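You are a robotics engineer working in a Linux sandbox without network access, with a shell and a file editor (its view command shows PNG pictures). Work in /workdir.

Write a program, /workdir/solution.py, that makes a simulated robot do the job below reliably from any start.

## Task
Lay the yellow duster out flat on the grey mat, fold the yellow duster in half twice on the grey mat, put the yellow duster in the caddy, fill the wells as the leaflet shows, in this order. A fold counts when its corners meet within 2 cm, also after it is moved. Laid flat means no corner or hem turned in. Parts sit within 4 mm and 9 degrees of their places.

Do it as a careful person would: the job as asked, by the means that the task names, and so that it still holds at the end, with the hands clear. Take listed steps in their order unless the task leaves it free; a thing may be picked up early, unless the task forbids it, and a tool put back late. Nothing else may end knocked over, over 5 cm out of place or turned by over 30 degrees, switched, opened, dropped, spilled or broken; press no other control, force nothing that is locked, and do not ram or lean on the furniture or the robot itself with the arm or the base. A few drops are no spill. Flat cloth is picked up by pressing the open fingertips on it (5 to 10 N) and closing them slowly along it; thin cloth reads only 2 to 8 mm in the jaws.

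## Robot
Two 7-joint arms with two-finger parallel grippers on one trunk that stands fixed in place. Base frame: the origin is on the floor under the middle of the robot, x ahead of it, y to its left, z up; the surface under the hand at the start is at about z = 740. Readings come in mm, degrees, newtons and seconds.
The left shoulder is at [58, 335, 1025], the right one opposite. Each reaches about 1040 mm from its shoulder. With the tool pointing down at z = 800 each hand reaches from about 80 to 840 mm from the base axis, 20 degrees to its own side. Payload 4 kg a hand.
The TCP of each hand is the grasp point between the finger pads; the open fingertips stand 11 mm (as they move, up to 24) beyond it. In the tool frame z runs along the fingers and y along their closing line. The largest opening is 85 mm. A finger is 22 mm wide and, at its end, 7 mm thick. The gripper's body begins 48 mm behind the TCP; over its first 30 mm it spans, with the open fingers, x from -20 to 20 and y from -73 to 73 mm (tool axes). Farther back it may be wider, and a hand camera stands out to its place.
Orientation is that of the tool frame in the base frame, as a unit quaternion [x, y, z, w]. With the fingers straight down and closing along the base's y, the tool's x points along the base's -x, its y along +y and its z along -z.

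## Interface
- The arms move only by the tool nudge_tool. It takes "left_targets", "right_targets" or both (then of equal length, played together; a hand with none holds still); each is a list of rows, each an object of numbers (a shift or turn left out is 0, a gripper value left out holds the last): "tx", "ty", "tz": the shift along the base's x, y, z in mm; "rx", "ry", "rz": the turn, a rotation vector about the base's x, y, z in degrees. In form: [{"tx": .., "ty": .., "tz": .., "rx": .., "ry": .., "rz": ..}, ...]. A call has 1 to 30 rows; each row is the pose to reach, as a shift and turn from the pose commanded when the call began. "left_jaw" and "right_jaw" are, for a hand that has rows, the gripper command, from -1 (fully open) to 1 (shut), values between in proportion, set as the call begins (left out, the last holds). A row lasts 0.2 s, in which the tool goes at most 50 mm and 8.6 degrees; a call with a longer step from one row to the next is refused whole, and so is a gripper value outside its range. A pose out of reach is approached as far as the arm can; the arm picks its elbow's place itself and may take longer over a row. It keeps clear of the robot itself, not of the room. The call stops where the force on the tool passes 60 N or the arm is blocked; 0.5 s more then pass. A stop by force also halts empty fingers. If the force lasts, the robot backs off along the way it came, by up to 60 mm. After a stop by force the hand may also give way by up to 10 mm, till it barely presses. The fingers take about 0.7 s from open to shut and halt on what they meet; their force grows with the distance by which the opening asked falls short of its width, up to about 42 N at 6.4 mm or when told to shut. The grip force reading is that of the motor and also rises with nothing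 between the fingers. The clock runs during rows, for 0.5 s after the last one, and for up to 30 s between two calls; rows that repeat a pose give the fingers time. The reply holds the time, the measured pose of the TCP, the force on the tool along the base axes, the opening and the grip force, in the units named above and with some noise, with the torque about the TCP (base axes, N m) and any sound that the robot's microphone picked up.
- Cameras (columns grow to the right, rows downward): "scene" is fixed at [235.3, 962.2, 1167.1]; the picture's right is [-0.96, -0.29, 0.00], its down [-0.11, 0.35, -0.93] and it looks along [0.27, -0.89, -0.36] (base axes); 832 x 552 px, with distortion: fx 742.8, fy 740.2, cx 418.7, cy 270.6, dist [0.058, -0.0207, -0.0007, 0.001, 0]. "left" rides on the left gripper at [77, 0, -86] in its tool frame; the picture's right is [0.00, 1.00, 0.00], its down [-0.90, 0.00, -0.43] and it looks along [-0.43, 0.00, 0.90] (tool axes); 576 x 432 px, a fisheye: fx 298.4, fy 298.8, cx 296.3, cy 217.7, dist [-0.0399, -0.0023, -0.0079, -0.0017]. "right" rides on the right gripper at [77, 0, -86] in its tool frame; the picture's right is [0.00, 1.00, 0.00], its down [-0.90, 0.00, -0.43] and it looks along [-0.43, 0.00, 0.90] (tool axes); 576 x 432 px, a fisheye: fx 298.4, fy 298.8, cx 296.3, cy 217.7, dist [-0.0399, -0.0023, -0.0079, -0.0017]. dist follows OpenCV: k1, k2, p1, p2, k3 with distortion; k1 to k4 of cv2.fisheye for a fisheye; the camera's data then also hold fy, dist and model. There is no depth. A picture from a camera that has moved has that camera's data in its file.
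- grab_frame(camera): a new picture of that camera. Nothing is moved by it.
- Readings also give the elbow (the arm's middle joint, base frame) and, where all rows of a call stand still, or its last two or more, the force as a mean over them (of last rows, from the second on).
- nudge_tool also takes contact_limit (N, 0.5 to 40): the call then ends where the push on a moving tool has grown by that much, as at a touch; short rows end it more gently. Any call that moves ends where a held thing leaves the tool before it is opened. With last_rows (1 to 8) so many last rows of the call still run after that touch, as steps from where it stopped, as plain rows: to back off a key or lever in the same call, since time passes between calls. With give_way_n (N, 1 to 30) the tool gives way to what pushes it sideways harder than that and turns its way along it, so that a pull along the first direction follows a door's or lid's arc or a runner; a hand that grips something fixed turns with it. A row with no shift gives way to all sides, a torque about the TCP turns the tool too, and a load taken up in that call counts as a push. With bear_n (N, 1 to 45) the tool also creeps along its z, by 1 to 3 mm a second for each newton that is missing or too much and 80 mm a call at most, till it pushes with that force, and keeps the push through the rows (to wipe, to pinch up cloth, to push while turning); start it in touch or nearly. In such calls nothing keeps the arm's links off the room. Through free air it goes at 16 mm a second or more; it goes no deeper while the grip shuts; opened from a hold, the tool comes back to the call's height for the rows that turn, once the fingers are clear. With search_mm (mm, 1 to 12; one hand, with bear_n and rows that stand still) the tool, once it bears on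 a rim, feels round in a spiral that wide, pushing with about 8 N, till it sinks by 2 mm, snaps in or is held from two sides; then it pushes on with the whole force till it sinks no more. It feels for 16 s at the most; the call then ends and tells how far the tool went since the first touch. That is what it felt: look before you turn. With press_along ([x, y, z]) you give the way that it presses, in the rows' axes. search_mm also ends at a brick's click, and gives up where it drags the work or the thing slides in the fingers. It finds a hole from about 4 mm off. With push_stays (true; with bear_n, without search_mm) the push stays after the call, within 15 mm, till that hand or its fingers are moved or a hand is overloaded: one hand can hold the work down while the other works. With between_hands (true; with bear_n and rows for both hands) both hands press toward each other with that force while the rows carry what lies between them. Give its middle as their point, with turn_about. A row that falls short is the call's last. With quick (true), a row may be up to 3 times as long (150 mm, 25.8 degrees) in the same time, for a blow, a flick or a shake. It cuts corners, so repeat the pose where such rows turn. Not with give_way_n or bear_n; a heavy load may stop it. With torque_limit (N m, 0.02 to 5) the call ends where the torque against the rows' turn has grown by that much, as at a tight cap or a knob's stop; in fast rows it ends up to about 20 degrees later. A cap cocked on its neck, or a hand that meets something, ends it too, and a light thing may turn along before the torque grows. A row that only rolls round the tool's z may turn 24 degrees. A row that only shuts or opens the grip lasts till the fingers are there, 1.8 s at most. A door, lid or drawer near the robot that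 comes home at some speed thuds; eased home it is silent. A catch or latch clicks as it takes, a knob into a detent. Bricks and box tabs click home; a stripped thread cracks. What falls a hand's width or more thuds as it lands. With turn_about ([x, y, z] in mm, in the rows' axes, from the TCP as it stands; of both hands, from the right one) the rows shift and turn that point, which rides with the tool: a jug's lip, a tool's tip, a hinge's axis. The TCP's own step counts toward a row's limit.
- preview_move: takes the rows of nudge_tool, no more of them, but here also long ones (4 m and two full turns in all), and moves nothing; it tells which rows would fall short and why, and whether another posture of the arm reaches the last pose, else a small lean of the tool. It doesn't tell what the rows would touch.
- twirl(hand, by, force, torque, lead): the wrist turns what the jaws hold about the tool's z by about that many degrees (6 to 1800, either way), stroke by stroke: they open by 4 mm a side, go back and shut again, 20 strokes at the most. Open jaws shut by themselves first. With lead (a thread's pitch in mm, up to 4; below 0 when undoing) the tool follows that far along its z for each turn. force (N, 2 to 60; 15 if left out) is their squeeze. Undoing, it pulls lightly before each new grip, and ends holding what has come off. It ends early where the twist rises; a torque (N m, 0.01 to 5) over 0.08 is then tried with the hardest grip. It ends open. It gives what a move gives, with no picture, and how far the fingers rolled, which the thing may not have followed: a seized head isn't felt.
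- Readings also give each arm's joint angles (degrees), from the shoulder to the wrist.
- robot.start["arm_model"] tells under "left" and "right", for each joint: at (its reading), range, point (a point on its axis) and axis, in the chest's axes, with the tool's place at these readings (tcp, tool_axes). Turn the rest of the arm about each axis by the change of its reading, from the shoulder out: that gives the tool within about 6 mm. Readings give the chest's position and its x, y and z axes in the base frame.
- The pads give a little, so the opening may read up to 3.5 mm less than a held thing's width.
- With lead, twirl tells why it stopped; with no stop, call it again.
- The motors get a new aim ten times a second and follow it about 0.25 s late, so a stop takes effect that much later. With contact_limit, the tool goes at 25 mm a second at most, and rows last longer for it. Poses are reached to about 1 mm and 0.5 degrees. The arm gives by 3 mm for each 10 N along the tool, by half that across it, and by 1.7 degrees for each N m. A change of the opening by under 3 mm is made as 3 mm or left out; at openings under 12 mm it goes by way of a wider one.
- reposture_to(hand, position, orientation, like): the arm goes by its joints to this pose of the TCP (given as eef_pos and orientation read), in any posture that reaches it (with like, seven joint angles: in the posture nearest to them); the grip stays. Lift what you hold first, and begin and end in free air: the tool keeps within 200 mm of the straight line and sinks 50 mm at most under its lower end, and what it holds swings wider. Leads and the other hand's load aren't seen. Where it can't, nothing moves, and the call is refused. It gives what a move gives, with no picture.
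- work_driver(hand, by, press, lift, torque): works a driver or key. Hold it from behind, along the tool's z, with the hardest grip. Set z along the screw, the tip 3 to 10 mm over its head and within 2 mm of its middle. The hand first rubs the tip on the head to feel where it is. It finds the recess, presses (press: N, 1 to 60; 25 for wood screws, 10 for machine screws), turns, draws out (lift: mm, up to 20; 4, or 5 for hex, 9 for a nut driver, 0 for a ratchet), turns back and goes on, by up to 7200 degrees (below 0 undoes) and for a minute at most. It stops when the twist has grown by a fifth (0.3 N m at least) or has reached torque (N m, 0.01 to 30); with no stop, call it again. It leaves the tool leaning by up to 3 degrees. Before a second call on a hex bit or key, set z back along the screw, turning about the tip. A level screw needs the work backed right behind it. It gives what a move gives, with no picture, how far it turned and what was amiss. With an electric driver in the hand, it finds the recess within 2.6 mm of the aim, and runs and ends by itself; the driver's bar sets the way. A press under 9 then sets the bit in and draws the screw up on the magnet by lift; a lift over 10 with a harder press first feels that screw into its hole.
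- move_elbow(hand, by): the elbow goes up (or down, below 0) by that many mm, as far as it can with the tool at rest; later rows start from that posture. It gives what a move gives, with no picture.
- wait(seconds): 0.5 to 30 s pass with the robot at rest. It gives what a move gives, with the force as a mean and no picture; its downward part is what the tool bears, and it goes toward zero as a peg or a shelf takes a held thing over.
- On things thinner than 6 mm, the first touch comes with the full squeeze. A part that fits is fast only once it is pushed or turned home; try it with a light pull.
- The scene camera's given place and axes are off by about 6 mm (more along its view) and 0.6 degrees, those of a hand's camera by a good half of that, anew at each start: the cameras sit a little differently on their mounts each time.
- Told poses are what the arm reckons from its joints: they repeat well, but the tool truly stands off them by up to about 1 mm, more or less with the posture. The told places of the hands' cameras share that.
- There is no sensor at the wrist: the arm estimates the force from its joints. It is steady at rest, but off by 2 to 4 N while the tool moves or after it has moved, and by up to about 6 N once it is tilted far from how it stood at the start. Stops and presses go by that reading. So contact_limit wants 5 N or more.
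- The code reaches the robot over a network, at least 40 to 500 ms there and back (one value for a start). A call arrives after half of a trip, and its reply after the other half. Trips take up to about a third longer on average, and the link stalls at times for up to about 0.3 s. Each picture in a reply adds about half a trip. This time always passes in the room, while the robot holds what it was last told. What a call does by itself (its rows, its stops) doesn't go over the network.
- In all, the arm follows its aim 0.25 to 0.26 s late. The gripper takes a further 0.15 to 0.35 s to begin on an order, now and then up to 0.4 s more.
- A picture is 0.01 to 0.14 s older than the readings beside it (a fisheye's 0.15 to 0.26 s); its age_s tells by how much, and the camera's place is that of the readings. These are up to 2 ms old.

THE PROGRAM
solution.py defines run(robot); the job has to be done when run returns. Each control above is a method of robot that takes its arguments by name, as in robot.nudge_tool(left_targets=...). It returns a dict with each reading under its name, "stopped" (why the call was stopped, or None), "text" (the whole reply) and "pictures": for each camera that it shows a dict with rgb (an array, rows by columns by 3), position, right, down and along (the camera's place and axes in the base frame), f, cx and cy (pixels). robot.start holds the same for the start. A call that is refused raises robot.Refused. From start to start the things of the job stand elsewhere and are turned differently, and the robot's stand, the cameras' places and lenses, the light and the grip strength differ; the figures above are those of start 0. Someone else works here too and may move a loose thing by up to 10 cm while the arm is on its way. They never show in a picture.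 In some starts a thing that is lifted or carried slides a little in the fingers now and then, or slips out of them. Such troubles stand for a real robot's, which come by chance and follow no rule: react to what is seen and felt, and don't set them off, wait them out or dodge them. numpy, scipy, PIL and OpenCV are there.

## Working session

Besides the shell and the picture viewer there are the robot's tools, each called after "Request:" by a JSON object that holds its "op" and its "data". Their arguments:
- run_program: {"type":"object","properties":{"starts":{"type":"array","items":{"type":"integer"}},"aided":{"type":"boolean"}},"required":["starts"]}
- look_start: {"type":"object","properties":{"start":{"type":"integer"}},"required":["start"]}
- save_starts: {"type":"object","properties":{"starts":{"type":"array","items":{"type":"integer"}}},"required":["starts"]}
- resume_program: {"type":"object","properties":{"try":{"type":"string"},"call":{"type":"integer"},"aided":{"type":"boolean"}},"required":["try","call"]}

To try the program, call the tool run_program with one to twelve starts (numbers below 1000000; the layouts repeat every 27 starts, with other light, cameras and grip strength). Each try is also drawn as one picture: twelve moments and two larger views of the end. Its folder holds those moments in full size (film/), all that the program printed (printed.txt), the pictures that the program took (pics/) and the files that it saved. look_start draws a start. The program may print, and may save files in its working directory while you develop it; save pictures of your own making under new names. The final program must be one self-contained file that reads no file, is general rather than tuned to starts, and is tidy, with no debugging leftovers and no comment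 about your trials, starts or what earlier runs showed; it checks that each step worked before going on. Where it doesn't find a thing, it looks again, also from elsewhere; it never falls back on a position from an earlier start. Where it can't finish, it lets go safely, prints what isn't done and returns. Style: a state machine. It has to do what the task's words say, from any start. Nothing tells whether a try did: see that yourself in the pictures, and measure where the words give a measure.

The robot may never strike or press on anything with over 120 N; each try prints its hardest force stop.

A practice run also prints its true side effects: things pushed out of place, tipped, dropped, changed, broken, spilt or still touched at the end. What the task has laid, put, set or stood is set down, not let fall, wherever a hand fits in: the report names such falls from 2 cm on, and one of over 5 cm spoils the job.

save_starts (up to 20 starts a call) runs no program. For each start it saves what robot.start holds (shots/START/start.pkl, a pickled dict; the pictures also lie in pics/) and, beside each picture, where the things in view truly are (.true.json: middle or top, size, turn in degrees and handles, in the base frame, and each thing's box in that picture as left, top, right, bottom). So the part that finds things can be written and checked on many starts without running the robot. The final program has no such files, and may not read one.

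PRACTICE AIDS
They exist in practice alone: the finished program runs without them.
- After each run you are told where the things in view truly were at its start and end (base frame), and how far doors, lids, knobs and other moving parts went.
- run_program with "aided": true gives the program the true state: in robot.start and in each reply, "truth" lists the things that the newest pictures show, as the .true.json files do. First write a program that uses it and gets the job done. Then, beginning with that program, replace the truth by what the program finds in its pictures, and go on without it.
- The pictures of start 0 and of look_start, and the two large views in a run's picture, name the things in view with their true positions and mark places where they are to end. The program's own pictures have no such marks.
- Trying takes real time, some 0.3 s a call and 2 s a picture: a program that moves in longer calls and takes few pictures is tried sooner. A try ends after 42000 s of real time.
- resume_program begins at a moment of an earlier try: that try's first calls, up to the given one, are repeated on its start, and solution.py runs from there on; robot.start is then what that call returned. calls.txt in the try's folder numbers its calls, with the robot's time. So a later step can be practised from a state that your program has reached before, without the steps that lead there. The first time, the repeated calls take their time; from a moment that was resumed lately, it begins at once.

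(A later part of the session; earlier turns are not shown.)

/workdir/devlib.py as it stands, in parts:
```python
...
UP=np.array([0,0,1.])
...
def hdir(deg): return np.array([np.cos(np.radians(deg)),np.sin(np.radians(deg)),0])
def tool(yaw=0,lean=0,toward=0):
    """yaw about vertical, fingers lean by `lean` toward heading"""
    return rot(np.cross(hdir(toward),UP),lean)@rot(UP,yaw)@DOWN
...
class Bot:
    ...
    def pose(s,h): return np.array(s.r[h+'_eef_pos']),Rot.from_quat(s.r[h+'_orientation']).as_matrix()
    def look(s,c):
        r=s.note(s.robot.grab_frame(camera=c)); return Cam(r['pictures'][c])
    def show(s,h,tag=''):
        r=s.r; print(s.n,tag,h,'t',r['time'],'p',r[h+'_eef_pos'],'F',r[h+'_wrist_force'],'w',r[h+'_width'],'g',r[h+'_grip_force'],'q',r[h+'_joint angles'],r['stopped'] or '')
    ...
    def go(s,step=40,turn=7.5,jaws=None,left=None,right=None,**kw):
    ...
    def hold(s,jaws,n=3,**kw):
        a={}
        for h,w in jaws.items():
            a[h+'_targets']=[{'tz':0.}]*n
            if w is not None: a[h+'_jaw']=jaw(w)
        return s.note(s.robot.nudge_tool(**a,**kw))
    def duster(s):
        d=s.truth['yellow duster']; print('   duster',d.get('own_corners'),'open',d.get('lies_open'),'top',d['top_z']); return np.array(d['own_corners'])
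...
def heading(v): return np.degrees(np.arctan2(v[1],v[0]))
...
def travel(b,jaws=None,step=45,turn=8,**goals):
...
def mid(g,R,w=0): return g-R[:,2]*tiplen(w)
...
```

View /workdir/v/a.png

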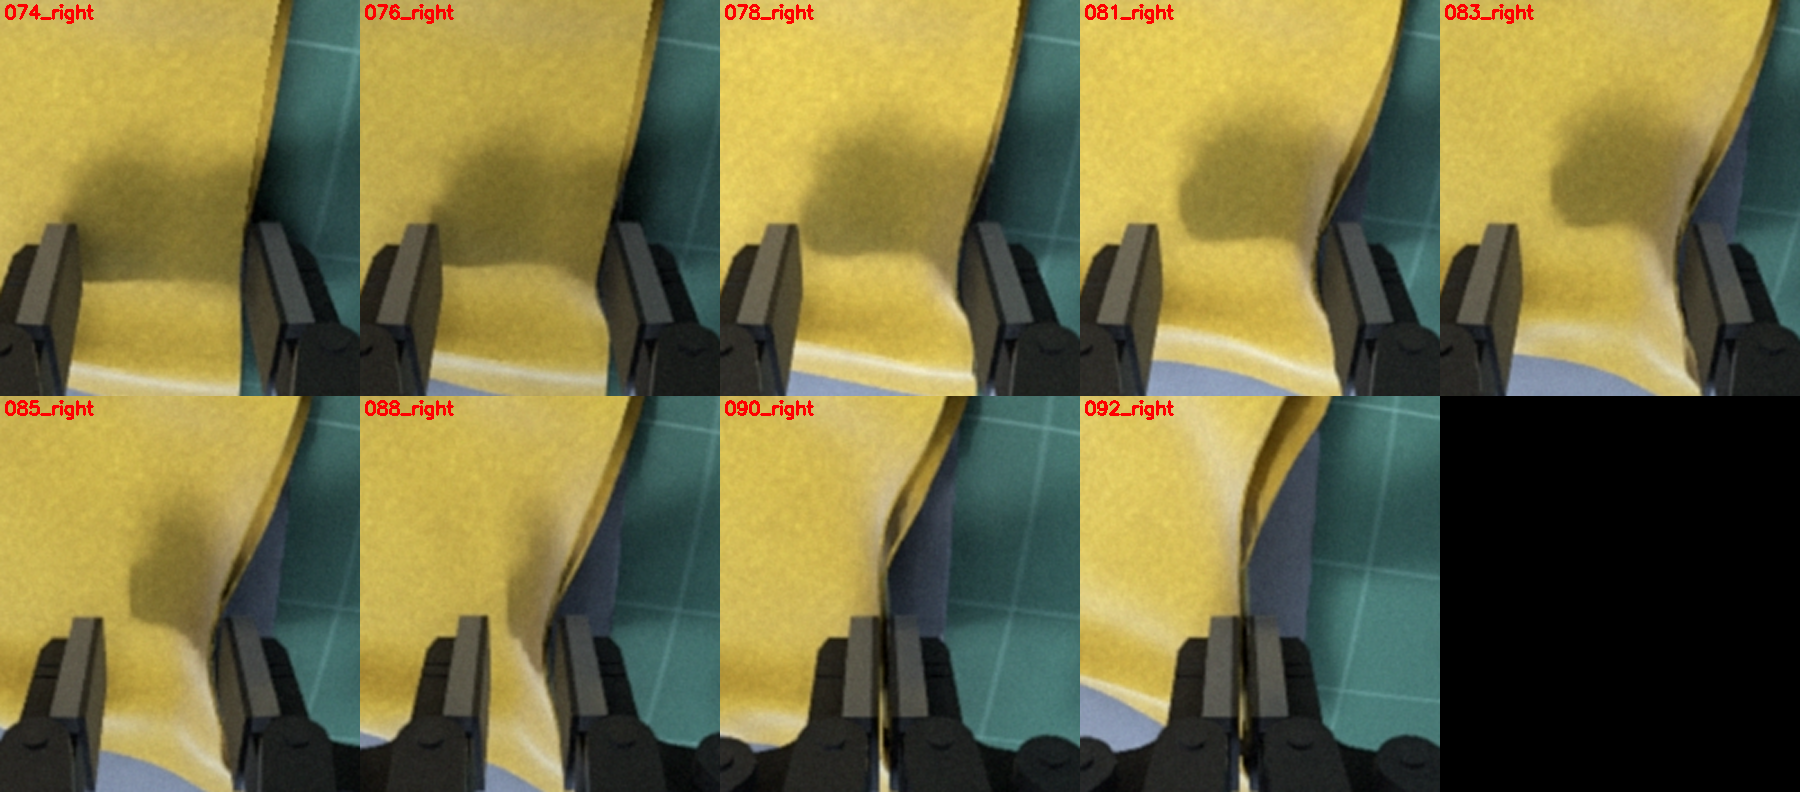

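```bash
cd /workdir; ls; ls runs | tail -20; cat devlib.py
```

```text
__pycache__
crop.py
devlib.py
mont.py
pics
pics.py
pr.sh
runs
shots
solution.py
src
start0
truth.py
v
014_start11
015_start11
016_start11
017_start11
018_start11
019_start11
020_start11
021_start11
022_start11
023_start11
024_start11
025_start11
026_start11
027_start11
028_start11
029_start11
030_start11
031_start11
032_start11
033_start11
import numpy as np, time, cv2, json, pickle
from scipy.spatial.transform import Rotation as Rot, Slerp
UP=np.array([0,0,1.])
DOWN=np.diag([-1.,1,-1])
def unit(v): v=np.asarray(v,float); return v/np.linalg.norm(v)
def rot(axis,deg): return Rot.from_rotvec(unit(axis)*np.radians(deg)).as_matrix()
def hdir(deg): return np.array([np.cos(np.radians(deg)),np.sin(np.radians(deg)),0])
def tool(yaw=0,lean=0,toward=0):
    """yaw about vertical, fingers lean by `lean` toward heading"""
    return rot(np.cross(hdir(toward),UP),lean)@rot(UP,yaw)@DOWN
def jaw(w): return float(np.clip(1-2*w/85,-1,1))
class Cam:
    def __init__(s,p):
        s.pos=np.array(p['position'],float)
        R=np.array([p['right'],p['down'],p['along']],float).T
        u,_,vt=np.linalg.svd(R); s.R=u@vt
        s.f=np.array([p['f'],p['fy']]); s.c=np.array([p['cx'],p['cy']]); s.k=np.array(p['dist']); s.fish=p['model']=='fisheye'
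        s.rgb=p.get('rgb')
    def project(s,P):
        q=(np.asarray(P,float)-s.pos)@s.R
        if s.fish:
            r=np.hypot(q[...,0],q[...,1])+1e-9; t=np.arctan2(r,q[...,2]); t2=t*t; k=s.k
            d=t*(1+t2*(k[0]+t2*(k[1]+t2*(k[2]+t2*k[3]))))
            d=np.where(t>1.35,9,d)
            return q[...,:2]*(d/r)[...,None]*s.f+s.c
        x=q[...,0]/q[...,2]; y=q[...,1]/q[...,2]; r2=x*x+y*y; k=s.k
        g=1+r2*(k[0]+r2*(k[1]+r2*k[4]))
        return np.stack([x*g+2*k[2]*x*y+k[3]*(r2+2*x*x),y*g+k[2]*(r2+2*y*y)+2*k[3]*x*y],-1)*s.f+s.c
    def ortho(s,x0,x1,y0,y1,z,step=1.):
        X,Y=np.meshgrid(np.arange(x1,x0,-step),np.arange(y1,y0,-step),indexing='ij')
        uv=s.project(np.stack([X,Y,np.full(X.shape,float(z))],-1)).astype(np.float32)
        return cv2.remap(s.rgb,uv[...,0],uv[...,1],cv2.INTER_LINEAR)
def loadcam(path):
    p=json.load(open(path+'.json')); p['rgb']=cv2.imread(path+'.png')[...,::-1].copy(); return Cam(p)
class Bot:
    def __init__(s,robot):
        s.robot=robot; s.r=robot.start; s.truth={}; s.note(robot.start); s.n=0
    def note(s,r):
        if 'left_eef_pos' in r: s.r=r
        for t in r.get('truth') or []:
            s.truth[t['name']+('_top' if 'top' in t else '')]=t
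        s.n=getattr(s,'n',0)+1
        return r
    def pose(s,h): return np.array(s.r[h+'_eef_pos']),Rot.from_quat(s.r[h+'_orientation']).as_matrix()
    def look(s,c):
        r=s.note(s.robot.grab_frame(camera=c)); return Cam(r['pictures'][c])
    def show(s,h,tag=''):
        r=s.r; print(s.n,tag,h,'t',r['time'],'p',r[h+'_eef_pos'],'F',r[h+'_wrist_force'],'w',r[h+'_width'],'g',r[h+'_grip_force'],'q',r[h+'_joint angles'],r['stopped'] or '')
    def play(s,paths,jaws=None,**kw):
        n=max(len(v) for v in paths.values())
        for k in range(0,n,30):
            a={}
            for h,v in paths.items():
                v=v+[v[-1]]*(n-len(v))
                p0,R0=s.pose(h); rows=[]; prev=np.zeros(3)
                for p,R in v[k:k+30]:
                    w=Rot.from_matrix(R@R0.T).as_rotvec(degrees=True); nw=np.linalg.norm(w)
                    if nw>90 and w@prev<0: w=w*(1-360/nw)
                    prev=w
                    rows.append(dict(zip(('tx','ty','tz','rx','ry','rz'),map(float,[*(p-p0),*w]))))
                a[h+'_targets']=rows
                if jaws and h in jaws and k==0: a[h+'_jaw']=jaw(jaws[h])
            r=s.note(s.robot.nudge_tool(**a,**kw))
            if r['stopped']: break
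        return r
    def go(s,step=40,turn=7.5,jaws=None,left=None,right=None,**kw):
        goals={h:(g if isinstance(g,list) else [g]) for h,g in (('left',left),('right',right)) if g is not None}
        cur={h:s.pose(h) for h in goals}; paths={h:[] for h in goals}
        for i in range(len(next(iter(goals.values())))):
            seg={}
            for h,g in goals.items():
                p,R=g[i]; p=np.asarray(p,float); R=cur[h][1] if R is None else R
                seg[h]=(p,R,Rot.from_matrix(R@cur[h][1].T).as_rotvec())
            n=max(max(np.linalg.norm(v[0]-cur[h][0])/step,np.degrees(np.linalg.norm(v[2]))/turn) for h,v in seg.items())
            n=max(1,int(np.ceil(n)))
            for h,(p,R,w) in seg.items():
                for k in range(1,n+1):
                    paths[h].append((cur[h][0]+(p-cur[h][0])*k/n,Rot.from_rotvec(w*k/n).as_matrix()@cur[h][1]))
                cur[h]=(p,R)
        return s.play(paths,jaws,**kw)
    def hold(s,jaws,n=3,**kw):
        a={}
        for h,w in jaws.items():
            a[h+'_targets']=[{'tz':0.}]*n
            if w is not None: a[h+'_jaw']=jaw(w)
        return s.note(s.robot.nudge_tool(**a,**kw))
    def duster(s):
        d=s.truth['yellow duster']; print('   duster',d.get('own_corners'),'open',d.get('lies_open'),'top',d['top_z']); return np.array(d['own_corners'])
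class Arm:
    def __init__(s,start,h):
        m=start['arm_model'][h]; o=np.array(start['chest position'])
        s.q0=np.array(m['at']); s.lim=np.array(m['range']); s.pt=np.array(m['point'])+o
        s.ax=np.array([unit(a) for a in m['axis']]); s.p0=np.array(m['tcp'])+o; s.R0=np.array(m['tool_axes']).T
    def fk(s,q):
        R=np.eye(3); t=np.zeros(3); P=[]; A=[]
        Rs=Rot.from_rotvec(s.ax*np.radians(q-s.q0)[:,None]).as_matrix()
        for i in range(7):
            P.append(R@s.pt[i]+t); A.append(R@s.ax[i])
            t=t+R@(s.pt[i]-Rs[i]@s.pt[i]); R=R@Rs[i]
        return R@s.p0+t,R@s.R0,np.array(P),np.array(A)
    def ik(s,p,R,q,iters=40):
        q=np.array(q,float); mid=s.lim.mean(1); half=(s.lim[:,1]-s.lim[:,0])/2
        for _ in range(iters):
            p1,R1,P,A=s.fk(q)
            e=np.r_[(p-p1)/300,Rot.from_matrix(R@R1.T).as_rotvec()]
            J=np.c_[np.cross(A,p1-P)/300,A].T
            Ji=J.T@np.linalg.inv(J@J.T+1e-3*np.eye(6))
            n=np.linalg.svd(J)[2][-1]
            g=-((q-mid)/half)**3
            d=np.degrees(Ji@e)+n*(n@g)*20
            q=np.clip(q+d*min(1,20/max(1e-9,abs(d).max())),s.lim[:,0],s.lim[:,1])
        p1,R1,P,A=s.fk(q)
        return q,np.linalg.norm(p-p1)+5*np.degrees(Rot.from_matrix(R@R1.T).magnitude())
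def heading(v): return np.degrees(np.arctan2(v[1],v[0]))
def wrap(a,lo=-180): return (a-lo)%360+lo
def pinch(b,goals,w0=25,F=7,**kw):
    """goals: hand -> (tip point on surface, R)"""
    def at(dz): return {h:(g-R[:,2]*23+UP*dz,R) for h,(g,R) in goals.items()}
    a,c=at(40),at(9)
    b.go(**{h:[a[h],c[h]] for h in goals},jaws={h:w0 for h in goals})
    b.hold({h:None for h in goals},4,bear_n=F,press_along=[0,0,-1])
    for h in goals: b.show(h,'bear')
    b.hold({h:0 for h in goals},2,bear_n=F,press_along=[0,0,-1])
    for h in goals: b.show(h,'close')
def tiplen(w): return np.interp(w,[0,25,35,45,60,85],[24.2,24,23.1,22,18.8,11])
def press(b,hands,F=7):
    for k in range(4):
        b.hold({h:None for h in hands},3,bear_n=F,press_along=[0,0,-1])
        if all(b.r[h+'_wrist_force'][2]>F-2.5 for h in hands): break
def pinch(b,goals,w0=35,F=7,**kw):
    def at(dz): return {h:(g-R[:,2]*tiplen(w0)+UP*dz,R) for h,(g,R) in goals.items()}
    a,c=at(40),at(2)
    b.go(**{h:[a[h],c[h]] for h in goals},jaws={h:w0 for h in goals})
    press(b,goals,F)
    for h in goals: b.show(h,'bear')
    b.hold({h:0 for h in goals},2,bear_n=F,press_along=[0,0,-1])
    for h in goals: b.show(h,'close')
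SH={'left':np.array([60,335,1025.]),'right':np.array([60,-335,1025.])}
def minlean(h,g,t,lim=715):
    for lean in range(0,66,2):
        w=g-333*(hdir(t)*np.sin(np.radians(lean))-UP*np.cos(np.radians(lean)))
        if np.linalg.norm(w-SH[h])<lim: break
    return lean
def tcp(g,R,w):
    """TCP such that the lowest fingertip edge is at g"""
    s=R[2,0]; side=-np.clip(s*8,-1,1)*11
    return g-R[:,2]*tiplen(w)-R[:,0]*side
def pinch(b,goals,w0=38,F=7,**kw):
    def at(dz): return {h:(tcp(g,R,w0)+UP*dz,R) for h,(g,R) in goals.items()}
    a,c=at(40),at(2)
    b.go(**{h:[a[h],c[h]] for h in goals},jaws={h:w0 for h in goals})
    press(b,goals,F)
    for h in goals: b.show(h,'bear')
    b.hold({h:0 for h in goals},2,bear_n=F,press_along=[0,0,-1])
    for h in goals: b.show(h,'close')
def slerp(A,B,t): return Rot.from_rotvec(t*Rot.from_matrix(B@A.T).as_rotvec()).as_matrix()@A
def split(R):
    z=R[:,2]; ax=np.cross(-UP,z); s=np.linalg.norm(ax); lean=np.arctan2(s,-z[2])
    w=ax/s*lean if s>1e-9 else np.zeros(3)
    T=Rot.from_rotvec(-w).as_matrix()@R
    return w,heading(-T[:,0])
def join(w,yaw): return Rot.from_rotvec(w).as_matrix()@rot(UP,yaw)@DOWN
def bearing(h,p,R): return heading(p-310*R[:,2]-SH[h])
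def wound(b,h):
    p,R=b.pose(h); q=b.r[h+'_joint angles']; tw=q[6]+q[4]*np.cos(np.radians(q[5]))
    est=bearing(h,p,R)+180+(tw if h=='right' else -tw)
    return wrap(split(R)[1],est-180)
def travel(b,jaws=None,step=45,turn=8,**goals):
    goals={h:(g if isinstance(g,list) else [g]) for h,g in goals.items()}
    cur={h:(b.pose(h)[0],split(b.pose(h)[1])[0],wound(b,h)) for h in goals}; paths={h:[] for h in goals}
    for i in range(len(next(iter(goals.values())))):
        nxt={}
        for h,g in goals.items():
            p,R=g[i]; p=np.asarray(p,float)
            if R is None: nxt[h]=(p,cur[h][1],cur[h][2])
            else:
                w,y=split(R); nxt[h]=(p,w,wrap(y,bearing(h,p,R)))
        n=max(max(np.linalg.norm(nxt[h][0]-cur[h][0])/step,np.hypot(np.degrees(np.linalg.norm(nxt[h][1]-cur[h][1])),nxt[h][2]-cur[h][2])/turn*1.1) for h in goals)
        n=max(1,int(np.ceil(n)))
        for h in goals:
            for k in range(1,n+1):
                p,w,y=[a+(c-a)*k/n for a,c in zip(cur[h],nxt[h])]
                paths[h].append((p,join(w,y)))
        cur=nxt
    r=b.play(paths,jaws)
    for h in goals:
        err=np.linalg.norm(b.pose(h)[0]-paths[h][-1][0])
        if err>4: print('SHORT',h,err,r['stopped'],r[h+'_joint angles'])
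    return r
def view(b,M,tag=''):
    travel(b,left=(np.array([M[0]-20,M[1]+10,1010]),tool(0,10,0)),right=(np.array([M[0]-100,M[1]-270,950]),tool(0)))
    c=b.look('left'); print(tag,end=''); return b.duster()
def touch(b,goals,w=38,F=5):
    def at(dz): return {h:(tcp(g,R,w)+UP*dz,R) for h,(g,R) in goals.items()}
    a,c=at(50),at(2)
    travel(b,**{h:a[h] for h in goals},jaws={h:w for h in goals})
    b.go(**{h:c[h] for h in goals})
    press(b,goals,F)
def drag(b,shifts,F=5,n=4):
    a={h+'_targets':[dict(tx=float(d[0]*k/n),ty=float(d[1]*k/n)) for k in range(1,n+1)] for h,d in shifts.items()}
    return b.note(b.robot.nudge_tool(**a,bear_n=F,press_along=[0,0,-1]))
def rise(b,hands,dz=50):
    b.go(**{h:(b.pose(h)[0]+UP*dz,None) for h in hands})
YAW={'left':0,'right':180}
def view(b,M,tag=''):
    travel(b,left=(np.array([M[0]-70,M[1]+10,1030]),tool(0,4,0)),right=(np.array([M[0]-60,M[1]-270,950]),tool(180)))
    c=b.look('left'); print(tag,end=''); return b.duster()
def fold1(b,M,C,l0=(12,12),l1=(12,45),ie=8,ic=28,H=100,over=0,zend=6):
    ex=unit((C[0]+C[1]-C[2]-C[3])*[1,1,0]); ey=np.cross(UP,ex); yw=heading(ex)
    g={'left':C[1]-ex*ie-ey*ic,'right':C[0]-ex*ie+ey*ic}
    t={'left':C[2]+ex*(ie-over)-ey*(ic+15),'right':C[3]+ex*(ie-over)+ey*(ic+15)}
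    for h in SH: g[h][2]=745; t[h][2]=745+zend
    l0=dict(zip(SH,l0)); l1=dict(zip(SH,l1))
    travel(b,**{h:(g[h]+UP*80,tool(yw+YAW[h],l0[h],yw)) for h in SH})
    pinch(b,{h:(g[h],tool(yw+YAW[h],l0[h],yw)) for h in SH})
    P={h:[] for h in SH}
    for u in np.linspace(0,1,17)[1:]:
        s=(1-np.cos(np.pi*u))/2; z=H*np.sin(np.pi*u)
        for h in SH:
            Rt=tool(yw+YAW[h],l0[h]+(l1[h]-l0[h])*u,yw); P[h].append((tcp(g[h]+(t[h]-g[h])*s+UP*z,Rt,0),Rt))
    b.go(**{h:P[h][:9] for h in SH},step=20); b.look('scene')
    b.go(**{h:P[h][9:] for h in SH},step=20); b.look('scene'); b.look('left'); b.look('right'); b.duster()
    for h in SH: b.show(h,'laid')
    b.hold({'left':38,'right':38},3); b.look('left'); b.duster()
    b.go(**{h:(b.pose(h)[0]-ex*10+UP*25,None) for h in SH})
    rise(b,SH)
    b.look('scene')
    return view(b,M,'folded')
def tcp(g,R,w):
    """TCP such that the lowest fingertip edge is at g"""
    s=R[2,0]; side=-np.clip(s*8,-1,1)*11
    return g-R[:,2]*tiplen(w)-R[:,0]*side
def fold1b(b,M,C,s0=(30,0),l1=(45,20),ie=(24,12),ic=16,H=100,over=(0,0),zend=5):
    ex=unit((C[0]+C[1]-C[2]-C[3])*[1,1,0]); ey=np.cross(UP,ex); yw=heading(ex)
    D=lambda v: dict(zip(SH,v)); s0,l1,ie,over=D(s0),D(l1),D(ie),D(over); sg=D((1,-1))
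    K=D((1,0)); T=D((2,3))
    R0={h:tool(yw+90,s0[h],yw-90*sg[h]) for h in SH}
    R1={h:tool(yw+90,l1[h],yw) for h in SH}
    g={h:C[K[h]]-ex*ie[h]-ey*ic*sg[h] for h in SH}
    t={h:C[T[h]]+ex*(ie[h]+19-over[h])-ey*ic*sg[h] for h in SH}
    for h in SH: g[h][2]=745; t[h][2]=745+zend+7*np.sin(np.radians(l1[h]))
    travel(b,**{h:(g[h]+UP*80,R0[h]) for h in SH})
    pinch(b,{h:(g[h],R0[h]) for h in SH})
    b.look('left'); b.look('right')
    P={h:[] for h in SH}
    for u in np.linspace(0,1,17)[1:]:
        s=(1-np.cos(np.pi*u))/2; z=H*np.sin(np.pi*u)
        for h in SH:
            Rt=slerp(R0[h],R1[h],u); P[h].append((tcp(g[h]+(t[h]-g[h])*s+UP*z,Rt,0),Rt))
    b.go(**{h:P[h][:9] for h in SH},step=20); b.look('scene')
    b.go(**{h:P[h][9:] for h in SH},step=20); b.look('left'); b.look('right'); b.duster()
    for h in SH: b.show(h,'laid')
    b.hold({'left':20,'right':20},3); b.look('left'); b.duster()
    b.go(**{h:(b.pose(h)[0]-R1[h][:,2]*30-ex*15,None) for h in SH},step=15)
    rise(b,SH)
    b.look('scene')
    return view(b,M,'folded')
def mid(g,R,w=0): return g-R[:,2]*tiplen(w)
def unpinch(b,outs,F=7,w=40):
    press(b,outs,F)
    a={h+'_targets':[dict(tx=float(d[0]*k),ty=float(d[1]*k)) for k in (.3,.7,1,1)] for h,d in outs.items()}
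    b.note(b.robot.nudge_tool(**a,**{h+'_jaw':jaw(w) for h in outs},bear_n=F,press_along=[0,0,-1]))
    for h in outs: b.show(h,'open')
def foldz(b,M,C,ie=28,ic=16,xe=-120):
    ex=unit((C[0]+C[1]-C[2]-C[3])*[1,1,0]); ey=np.cross(UP,ex); yw=heading(ex)
    D=lambda v: dict(zip(SH,v)); sg=D((1,-1)); K=D((2,3)); T=D((1,0))
    R=lambda h,l=0: tool(yw+180-90*sg[h],l,yw+180)
    g={h:C[K[h]]+ex*ie-ey*ic*sg[h] for h in SH}
    for h in SH: g[h][2]=745
    travel(b,**{h:(g[h]+UP*80,R(h)) for h in SH})
    pinch(b,{h:(g[h],R(h)) for h in SH})
    M=M.copy(); M[2]=745; L=302-ie-19
    at=lambda h,x,z,l=0: (mid(M+ex*(xe+x)+ey*sg[h]*(151-ic-2)+UP*z,R(h,l)),R(h,l))
    b.go(**{h:[at(h,-10,100),at(h,-10,L+18)] for h in SH},step=20); b.look('scene'); b.duster()
    b.go(**{h:[at(h,0,L+5),at(h,185,L-160)] for h in SH},step=15); b.look('scene'); b.look('left'); b.look('right'); C=b.duster()
    t={h:C[T[h]]+ex*(ie+19)-ey*ic*sg[h] for h in SH}
    for h in SH: t[h][2]=746
    fin=lambda h,x,z,l: (mid(t[h]+ex*x+UP*z,R(h,l)),R(h,l))
    b.go(**{h:[fin(h,60,75,10),fin(h,2,24,25),fin(h,3,9,20),fin(h,3,3,0)] for h in SH},step=15,turn=5)
    b.look('left'); b.look('right'); b.duster()
    unpinch(b,{h:-ex*19 for h in SH})
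    b.look('left'); b.look('right'); b.duster()
    rise(b,SH)
    b.look('scene')
    return view(b,M,'folded')
def unpinch(b,outs,F=9,w=40):
    press(b,outs,F)
    a={h+'_targets':[dict(tx=float(d[0]*k),ty=float(d[1]*k),tz=-1.5*k) for k in (.3,.7,1,1)] for h,d in outs.items()}
    b.note(b.robot.nudge_tool(**a,**{h+'_jaw':jaw(w) for h in outs},bear_n=F,press_along=[0,0,-1]))
    for h in outs: b.show(h,'open')
def view1(b,M,tag=''):
    travel(b,left=(np.array([M[0]-30,M[1]+10,950]),tool(180)))
    c=b.look('left'); print(tag,end=''); return b.duster()
def fold2(b,M,C,ie=30,ye=100,w0=40,F=8):
    ey=unit((C[1]+C[2]-C[0]-C[3])*[1,1,0]); ex=np.cross(ey,UP); yw=heading(ex); h='left'
    R=lambda l=0: tool(yw+180,l,yw+90)
    g=(C[1]+C[2])/2+ex*68-ey*ie; g[2]=746
    travel(b,left=(g+UP*80,R()))
    pinch(b,{h:(g,R())},w0,F); b.look('left')
    M=M.copy(); M[2]=745; L=302-ie-w0/2; M=M+ex*((g-M)@ex)
    at=lambda y,z,l=0: (mid(M+ey*(ye-y)+UP*z,R(l)),R(l))
    b.go(left=[at(-10,100),at(-10,L+22)],step=20); b.look('scene'); b.duster(); b.show(h)
    b.go(left=[at(0,L+8),at(185,L-160)],step=15); b.look('scene'); b.look('left'); C=b.duster()
    t=(C[0]+C[3])/2+ex*68-ey*(ie+w0/2); t[2]=749
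    fin=lambda y,z,l: (mid(t-ey*y+UP*z,R(l)),R(l))
    b.go(left=[fin(60,75,10),fin(2,28,25),fin(3,11,20),fin(3,3,0)],step=15,turn=5)
    b.look('left'); b.look('scene'); b.duster()
    unpinch(b,{h:ey*w0/2},w=w0+2)
    b.look('left'); b.duster()
    rise(b,[h])
    b.look('scene')
    return view1(b,M,'folded')
def pinch2(b,h,E,out,R,d1=16,d2=10,w0=52,F=8):
    """E: point on the end hem; out: outward direction"""
    touch(b,{h:(E-out*(8+w0/2+3),R)},w0,6)
    drag(b,{h:-out*d1},6); b.show(h,'drag')
    rise(b,[h],12); b.look(h); b.duster()
    p=tcp(E-out*(2+7+w0/2),R,w0)
    b.go(**{h:[(p+UP*12,R),(p+UP*2,R)]})
    press(b,[h],F); b.show(h,'bear')
    drag(b,{h:-out*d2},F); b.look(h)
    b.hold({h:0},2,bear_n=F,press_along=[0,0,-1]); b.show(h,'close'); b.look(h); b.duster()
def solve(A,h,p,R,sw=0.):
    """joint angles with the elbow up (swivel sw)"""
    S=A.pt[1]; W=p-309.5*R[:,2]; d=np.linalg.norm(W-S); u=(W-S)/d; a,f=420.8,314.3; d=np.clip(d,200,a+f-1)
    sg=-1 if h=='left' else 1
    al=np.arccos((a*a+d*d-f*f)/(2*a*d)); e=rot(u,sw+1e-9)@unit(UP-u*u[2]); up=u*np.cos(al)+e*np.sin(al)
    q=np.array([sg*heading(up),np.degrees(np.arccos(up[2])),0,180-np.degrees(np.arccos((a*a+f*f-d*d)/(2*a*f))),0,0,0])
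    _,_,P,X=A.fk(q); f0=X[4]-X[2]*(X[4]@X[2]); f1=u-X[2]*(u@X[2])
    q[2]=np.degrees(np.arctan2(np.cross(f0,f1)@X[2],f0@f1))
    _,R0,P,X=A.fk(q); F=np.c_[np.cross(X[5],X[4]),X[5],X[4]]
    import warnings
    with warnings.catch_warnings():
        warnings.simplefilter('ignore'); w=Rot.from_matrix(F.T@R@R0.T@F).as_euler('ZYZ',degrees=True)
    if abs(w[0])>90: w=np.array([w[0]+180,-w[1],w[2]+180])
    q[4:]=wrap(w); q[6]*=np.sign(X[6]@X[4]); return q
def repo(b,h,p,R,sw=0):
    if not hasattr(b,'arm'):
        st=pickle.load(open('/workdir/shots/11/start.pkl','rb')); b.arm={k:Arm(st,k) for k in SH}
    q=solve(b.arm[h],h,p,R,sw); t=b.r['time']
    try:
        b.note(b.robot.reposture_to(hand=h,position=[float(v) for v in p],orientation=[float(v) for v in Rot.from_matrix(R).as_quat()],like=[float(v) for v in q]))
        print('repo',h,'dt %.1f'%(b.r['time']-t),q.round(),b.r[h+'_joint angles'],b.r['stopped'])
    except Exception as e: print('repo refused',h,q.round(),e)
def pinch2(b,h,E,out,R,d1=16,d2=10,w0=52,F=8):
    """E: point on the end hem; out: outward direction"""
    p=tcp(E-out*(8+w0/2+3),R,w0)
    b.go(**{h:[(p+UP*30,R),(p+UP*2,R)]},jaws={h:w0}); press(b,[h],6)
    drag(b,{h:-out*d1},6); b.show(h,'drag')
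    rise(b,[h],12); b.look(h); b.duster()
    p=tcp(E-out*(2+7+w0/2),R,w0)
    b.go(**{h:[(p+UP*12,R),(p+UP*2,R)]})
    press(b,[h],F); b.show(h,'bear')
    drag(b,{h:-out*d2},F); b.look(h)
    b.hold({h:0},2,bear_n=F,press_along=[0,0,-1]); b.show(h,'close'); b.look(h); b.duster()
def padedge(p,R,w,out):
    """TCP that puts the tip edge of the pad lying toward `out` at p"""
    y=R[:,1]*np.sign(R[:,1]@out); return p-R[:,2]*tiplen(w)-y*w/2
def squeeze(b,h,w,shift,F=7):
    a={h+'_targets':[dict(tx=float(shift[0]*k),ty=float(shift[1]*k)) for k in (.5,1,1)],h+'_jaw':jaw(w)}
    b.note(b.robot.nudge_tool(**a,bear_n=F,press_along=[0,0,-1])); b.show(h,'sq %d'%w)
```

```bash
cd /workdir; cat runs/033_start11/solution.py; cat runs/033_start11/calls.txt | tail -32; cat runs/029_start11/solution.py; cat runs/013_start11/solution.py
```

```text
import sys; sys.path.insert(0,'/workdir')
from devlib import *
def run(robot):
    b=Bot(robot); b.hold({'left':None},1); b.look('left')
    M=np.array(b.truth['grey mat']['centre']); C=b.duster()
    ey=hdir(94); ex=np.cross(ey,UP); yw=heading(ex)
    E=M-ey*180+ex*((C[0]-M)@ex+65); E[2]=744; h='right'; w=40; lam=10
    R=tool(yw+180,lam,yw+90); off=np.zeros(3); z0=-4+7*np.sin(np.radians(lam))
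    at=lambda y,z,w=w: (padedge(E+ey*y+UP*z,R,w,-ey)+off,R)
    travel(b,left=(E+[0,550,250],tool(90,20,-90)),right=at(-12,60),jaws={h:w})
    b.go(right=at(-12,0)); press(b,[h],4); b.show(h); 
    dz=b.pose(h)[0][2]-at(-12,z0)[0][2]; print('dz',dz); off[2]=dz+1.2
    def rel():
        p,Q=b.pose(h); y=Q[:,1]*np.sign(Q[:,1]@-ey); q=p+Q[:,2]*tiplen(w)+y*w/2-E-off; print('   pad',round(q@ey,1),round(q[2],1),b.r[h+'_wrist_force'],b.r[h+'_width'])
    b.go(right=[at(-12,3),at(-8,z0)],step=2); rel()
    for y,z in ((1,z0),(3.5,1),(8,6),(12,12),(17,18)):
        b.go(right=at(y,z),step=1.5); rel(); b.look(h); b.duster()
    for w in (28,16,0):
        b.go(right=at(17,18,w),step=3,jaws={h:w}); rel(); b.look(h); b.duster()
    rise(b,[h],25); b.look(h); b.show(h); b.duster()
40 71.6 s nudge_tool
41 73.2 s nudge_tool
42 73.4 s grab_frame
43 73.8 s grab_frame
44 75.1 s nudge_tool
45 75.3 s grab_frame
46 79.0 s nudge_tool
47 79.2 s grab_frame
48 80.3 s nudge_tool
49 80.5 s grab_frame
50 84.0 s nudge_tool
51 85.2 s nudge_tool
52 86.5 s nudge_tool
53 88.9 s nudge_tool
54 91.0 s nudge_tool
55 91.3 s grab_frame
56 93.0 s nudge_tool
57 93.2 s grab_frame
58 94.9 s nudge_tool
59 95.1 s grab_frame
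60 97.2 s nudge_tool
61 97.4 s grab_frame
62 99.5 s nudge_tool
63 99.8 s grab_frame
64 101.0 s nudge_tool
65 101.3 s grab_frame
66 102.8 s nudge_tool
67 103.0 s grab_frame
68 104.5 s nudge_tool
69 104.7 s grab_frame
70 105.8 s nudge_tool
71 106.1 s grab_frame
import sys; sys.path.insert(0,'/workdir')
from devlib import *
def run(robot):
    b=Bot(robot); h='right'; b.hold({h:None},1); b.look(h); C=b.duster()
    ey=hdir(90.4); ex=np.cross(ey,UP); yw=heading(ex)
    p,R0=b.pose(h); g=p+R0[:,2]*24; g[2]=745; R=lambda l: tool(yw+180,l,yw-90)
    at=lambda y,z,l: (mid(g+ey*y+UP*z,R(l)),R(l))
    travel(b,left=([540,300,1000],tool(90,20,-90)))
    b.go(right=[at(5,35,5),at(40,60,15),at(90,65,25)],step=12,turn=5); b.look(h); b.look('scene'); b.duster()
    b.go(right=[at(150,55,35),at(195,30,40),at(210,10,40)],step=12,turn=5); b.look(h); b.look('scene'); b.duster(); b.show(h)
    b.hold({h:30},3); b.look(h); b.duster()
    b.go(right=[at(240,22,40),at(270,80,20)],step=12,turn=5); b.look('scene')
    travel(b,right=([540,-30,900],tool(180))); b.look(h); b.duster()
import sys; sys.path.insert(0,'/workdir')
from devlib import *
def run(robot):
    b=Bot(robot)
    C=b.duster(); M=np.array(b.truth['grey mat']['centre']); my=wrap(b.truth['grey mat']['yaw']+90)
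    ex=hdir(my); ey=hdir(my+90); M[2]=745
    e=unit((C[1]-C[2])*[1,1,0]); th=heading(e); n=np.cross(e,UP)
    gl=C[2]+30*e+14*n; gl[2]=741
    gr=C[1]-14*e+30*n; gr[2]=741
    tl=M+ey*(151-14)-ex*(151-49); tr=M+ey*(151-49)+ex*(151-14)
    ll=max(48,minlean('left',gl,th-85)); lr=max(minlean('right',gr,th),minlean('right',tr+ey*30,my)); print('leans',ll,lr)
    RL=tool(90+th,ll,th-90); RR=tool(th-180,lr,th)
    travel(b,right=(gr+[-60,0,200],RR),left=([520,gl[1]+280,950],RL))
    pinch(b,{'right':(gr,RR)})
    b.go(right=(b.pose('right')[0]-e*17+UP*8,None),left=(gl+[0,80,90],RL)); b.show('left'); b.show('right')
    pinch(b,{'left':(gl,RL)})
    b.look('right'); b.look('left'); b.duster()
    gr=gr-e*17
    back=-ey*(175+151-14)
    def poses(pl,pr,a):
        Rl=tool(90+a,ll,a-90); Rr=tool(a-180,lr,a)
        return (tcp(pl,Rl,0),Rl),(tcp(pr,Rr,0),Rr)
    hl=tl+back+UP*300; hr=tr+back+ey*35+UP*265
    P=[]
    for t in np.linspace(0,1,9)[1:]:
        k=np.array([t,t,t**0.7]); P.append(poses(gl+(hl-gl)*k,gr+(hr-gr)*k,th+(my-th)*t))
    b.go(left=[p[0] for p in P],right=[p[1] for p in P],step=25,turn=5); b.show('left','up'); b.show('right','up')
    b.look('scene'); b.look('left'); b.duster()
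    P=[poses(hl+ey*20-UP*30,hr+ey*20-UP*30,my),poses(tl-ey*45+UP*35,tr-ey*45+UP*25,my),poses(tl-ey*8+UP*3,tr-ey*8+UP*3,my)]
    b.go(left=[p[0] for p in P],right=[p[1] for p in P],step=20,turn=5); b.show('left','down'); b.show('right','down')
    b.look('scene'); b.look('left'); b.look('right'); b.duster()
    press(b,['left','right'],7)
    a={h+'_targets':[dict(tx=float(d[0]*k),ty=float(d[1]*k)) for k in (.3,.7,1,1)] for h,d in (('left',-ex*19),('right',ey*19))}
    b.note(robot.nudge_tool(**a,left_jaw=jaw(40),right_jaw=jaw(40),bear_n=7,press_along=[0,0,-1])); b.show('right','open');b.show('left','open')
    b.look('left'); b.look('right'); b.duster()
    drag(b,{'left':ey*8,'right':ey*8},7,2)
    rise(b,SH,60)
    b.look('left'); b.look('right')
    view(b,M); print(M,my)
```

```bash
cd /workdir; tail -12 runs/033_start11/printed.txt | cut -c1-260; cat > solution.py <<'EOF'
import sys; sys.path.insert(0,'/workdir')
from devlib import *
def run(robot):
    b=Bot(robot); h='right'; b.hold({h:None},1); b.look(h); C=b.duster()
    ey=hdir(94); ex=np.cross(ey,UP); yw=heading(ex)
    p,R0=b.pose(h); g=p+R0[:,2]*24; g[2]=745; R=lambda l: tool(yw+180,l,yw-90)
    T=(C[1]+C[2])/2; D=(T-g)@ey; print('D',D)
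    at=lambda y,z,l: (mid(g+ey*y+UP*z,R(l)),R(l))
    b.go(right=[at(30,65,0),at(90,85,15)],step=12,turn=5); b.look(h); b.look('scene'); b.duster()
    b.go(right=[at(D-110,80,25),at(D-50,55,35),at(D-15,25,40)],step=12,turn=5); b.look(h); b.look('scene'); b.duster(); b.show(h)
    b.go(right=[at(D-6,10,45)],step=8,turn=5); b.look(h); b.duster(); b.show(h)
    b.hold({h:20},3); b.look(h); b.duster()
    b.go(right=[at(D+20,22,45),at(D+40,80,20)],step=12,turn=5); b.look('scene')
    travel(b,right=([540,-30,900],tool(180))); b.look(h); b.duster()
EOF
```

```text
   pad 12.2 12.0 [0.1, 0.3, -1.2] 39.9
   duster [[474.0, -290.0, 755.0], [469.0, 9.0, 745.0], [455.0, 1.0, 745.0], [476.0, -286.0, 755.0]] open 0.49 top 764.0
   pad 16.9 18.0 [0.3, -1.4, -0.4] 39.9
   duster [[474.0, -286.0, 763.0], [469.0, 9.0, 745.0], [455.0, 1.0, 745.0], [474.0, -284.0, 763.0]] open 0.49 top 769.0
   pad 17.1 18.1 [0.9, -0.5, -1.0] 27.9
   duster [[474.0, -285.0, 763.0], [469.0, 9.0, 745.0], [455.0, 1.0, 745.0], [474.0, -283.0, 763.0]] open 0.49 top 769.0
   pad 16.7 18.1 [1.6, -1.1, -1.3] 15.9
   duster [[474.0, -285.0, 763.0], [469.0, 9.0, 745.0], [455.0, 1.0, 745.0], [474.0, -283.0, 763.0]] open 0.49 top 769.0
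   pad 17.1 17.9 [0.8, -0.2, -0.7] 2.1
   duster [[473.0, -283.0, 765.0], [469.0, 9.0, 745.0], [455.0, 1.0, 745.0], [474.0, -282.0, 765.0]] open 0.49 top 771.0
24  right t 105.8 p [537.6, -271.5, 811.2] F [-0.3, -0.7, -0.1] w 2.1 g 38.5 q [-2.3, 40.1, -4.4, 97.4, -10.1, 43.7, 10.3] 
   duster [[473.0, -279.0, 791.0], [469.0, 9.0, 745.0], [455.0, 1.0, 745.0], [473.0, -279.0, 792.0]] open 0.48 top 796.0
```

Request:
{"op": "resume_program", "data": {"try": "033_start11", "call": 71, "aided": true}}

```text
start 11: the program ran to its end; ended at 124 s after 16 calls; force stops 0; side effects: none; picture: runs/034_start11/film.png
truly, at the start (base frame, mm): yellow duster middle [735.0, -456.0, 741.0], its own corners [[940.0, -536.0, 741.0], [815.0, -261.0, 742.0], [538.0, -385.0, 741.0], [680.0, -540.0, 749.0]], 98% lying open; grey mat top [595.0, -100.0, 744.0], turned -86.0 degrees; caddy top [531.0, 220.0, 746.0], turned -90.0 degrees; caddy middle [580.0, 220.0, 755.0], turned -90.0 degrees; silver paint bottle middle [399.0, 395.0, 755.0], turned -94.0 degrees; gold paint bottle middle [690.0, 477.0, 783.0], turned -159.0 degrees; black paint bottle middle [715.0, 368.0, 783.0], turned -123.0 degrees; white glue bottle middle [648.0, 558.0, 757.0], turned -7.0 degrees; red paint dauber middle [423.0, 445.0, 770.0], turned -60.0 degrees; blue paint dauber middle [628.0, 443.0, 776.0], turned 170.0 degrees; green paint dauber middle [520.0, 338.0, 769.0], turned 103.0 degrees; orange paint dauber middle [580.0, 337.0, 770.0], turned 56.0 degrees; grey mat middle [595.0, -100.0, 742.0], turned -86.0 degrees; bottle board middle [595.0, 422.0, 743.0], turned -93.0 degrees
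truly, at the end (base frame, mm): yellow duster middle [532.0, -59.0, 749.0], its own corners [[452.0, 3.0, 748.0], [469.0, 9.0, 745.0], [450.0, 5.0, 745.0], [452.0, 11.0, 748.0]], 27% lying open; grey mat top [594.0, -98.0, 744.0], turned -87.0 degrees; caddy top [531.0, 220.0, 746.0], turned -90.0 degrees; caddy middle [580.0, 220.0, 755.0], turned -90.0 degrees; silver paint bottle middle [399.0, 395.0, 755.0], turned -94.0 degrees; gold paint bottle middle [690.0, 477.0, 783.0], turned -159.0 degrees; black paint bottle middle [715.0, 368.0, 783.0], turned -123.0 degrees; white glue bottle middle [648.0, 558.0, 757.0], turned -7.0 degrees; red paint dauber middle [423.0, 445.0, 770.0], turned -60.0 degrees; blue paint dauber middle [628.0, 443.0, 776.0], turned 170.0 degrees; green paint dauber middle [520.0, 338.0, 769.0], turned 103.0 degrees; orange paint dauber middle [580.0, 337.0, 770.0], turned 56.0 degrees; grey mat middle [594.0, -98.0, 742.0], turned -87.0 degrees; bottle board middle [595.0, 422.0, 743.0], turned -93.0 degrees; caddy leaflet middle [908.0, 171.0, 873.0], turned -87.0 degrees
   duster [[472.0, -279.0, 791.0], [469.0, 9.0, 745.0], [455.0, 1.0, 745.0], [473.0, -279.0, 792.0]] open 0.48 top 796.0
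D 276.8899125990159
   duster [[466.0, -187.0, 838.0], [469.0, 9.0, 745.0], [455.0, 1.0, 745.0], [473.0, -152.0, 832.0]] open 0.38 top 839.0
   duster [[454.0, 0.0, 766.0], [469.0, 9.0, 745.0], [452.0, 6.0, 745.0], [455.0, 8.0, 766.0]] open 0.27 top 778.0
8  right t 115.4 p [518.2, 10.1, 788.3] F [2.1, 0.6, -3.7] w 2.1 g 38.9 q [55.1, 74.4, 17.3, 37.5, 12.0, 97.0, -43.5] 
   duster [[454.0, 2.0, 763.0], [469.0, 9.0, 745.0], [452.0, 6.0, 745.0], [455.0, 9.0, 763.0]] open 0.27 top 775.0
10  right t 117.1 p [517.8, 11.7, 785.7] F [1.3, -0.2, -1.5] w 2.1 g 38.7 q [55.2, 75.8, 17.5, 35.2, 12.2, 98.7, -43.4] 
   duster [[454.0, 4.0, 754.0], [469.0, 9.0, 745.0], [451.0, 6.0, 745.0], [455.0, 11.0, 750.0]] open 0.27 top 773.0
   duster [[452.0, 3.0, 748.0], [469.0, 9.0, 745.0], [450.0, 5.0, 745.0], [452.0, 11.0, 748.0]] open 0.27 top 773.0
```

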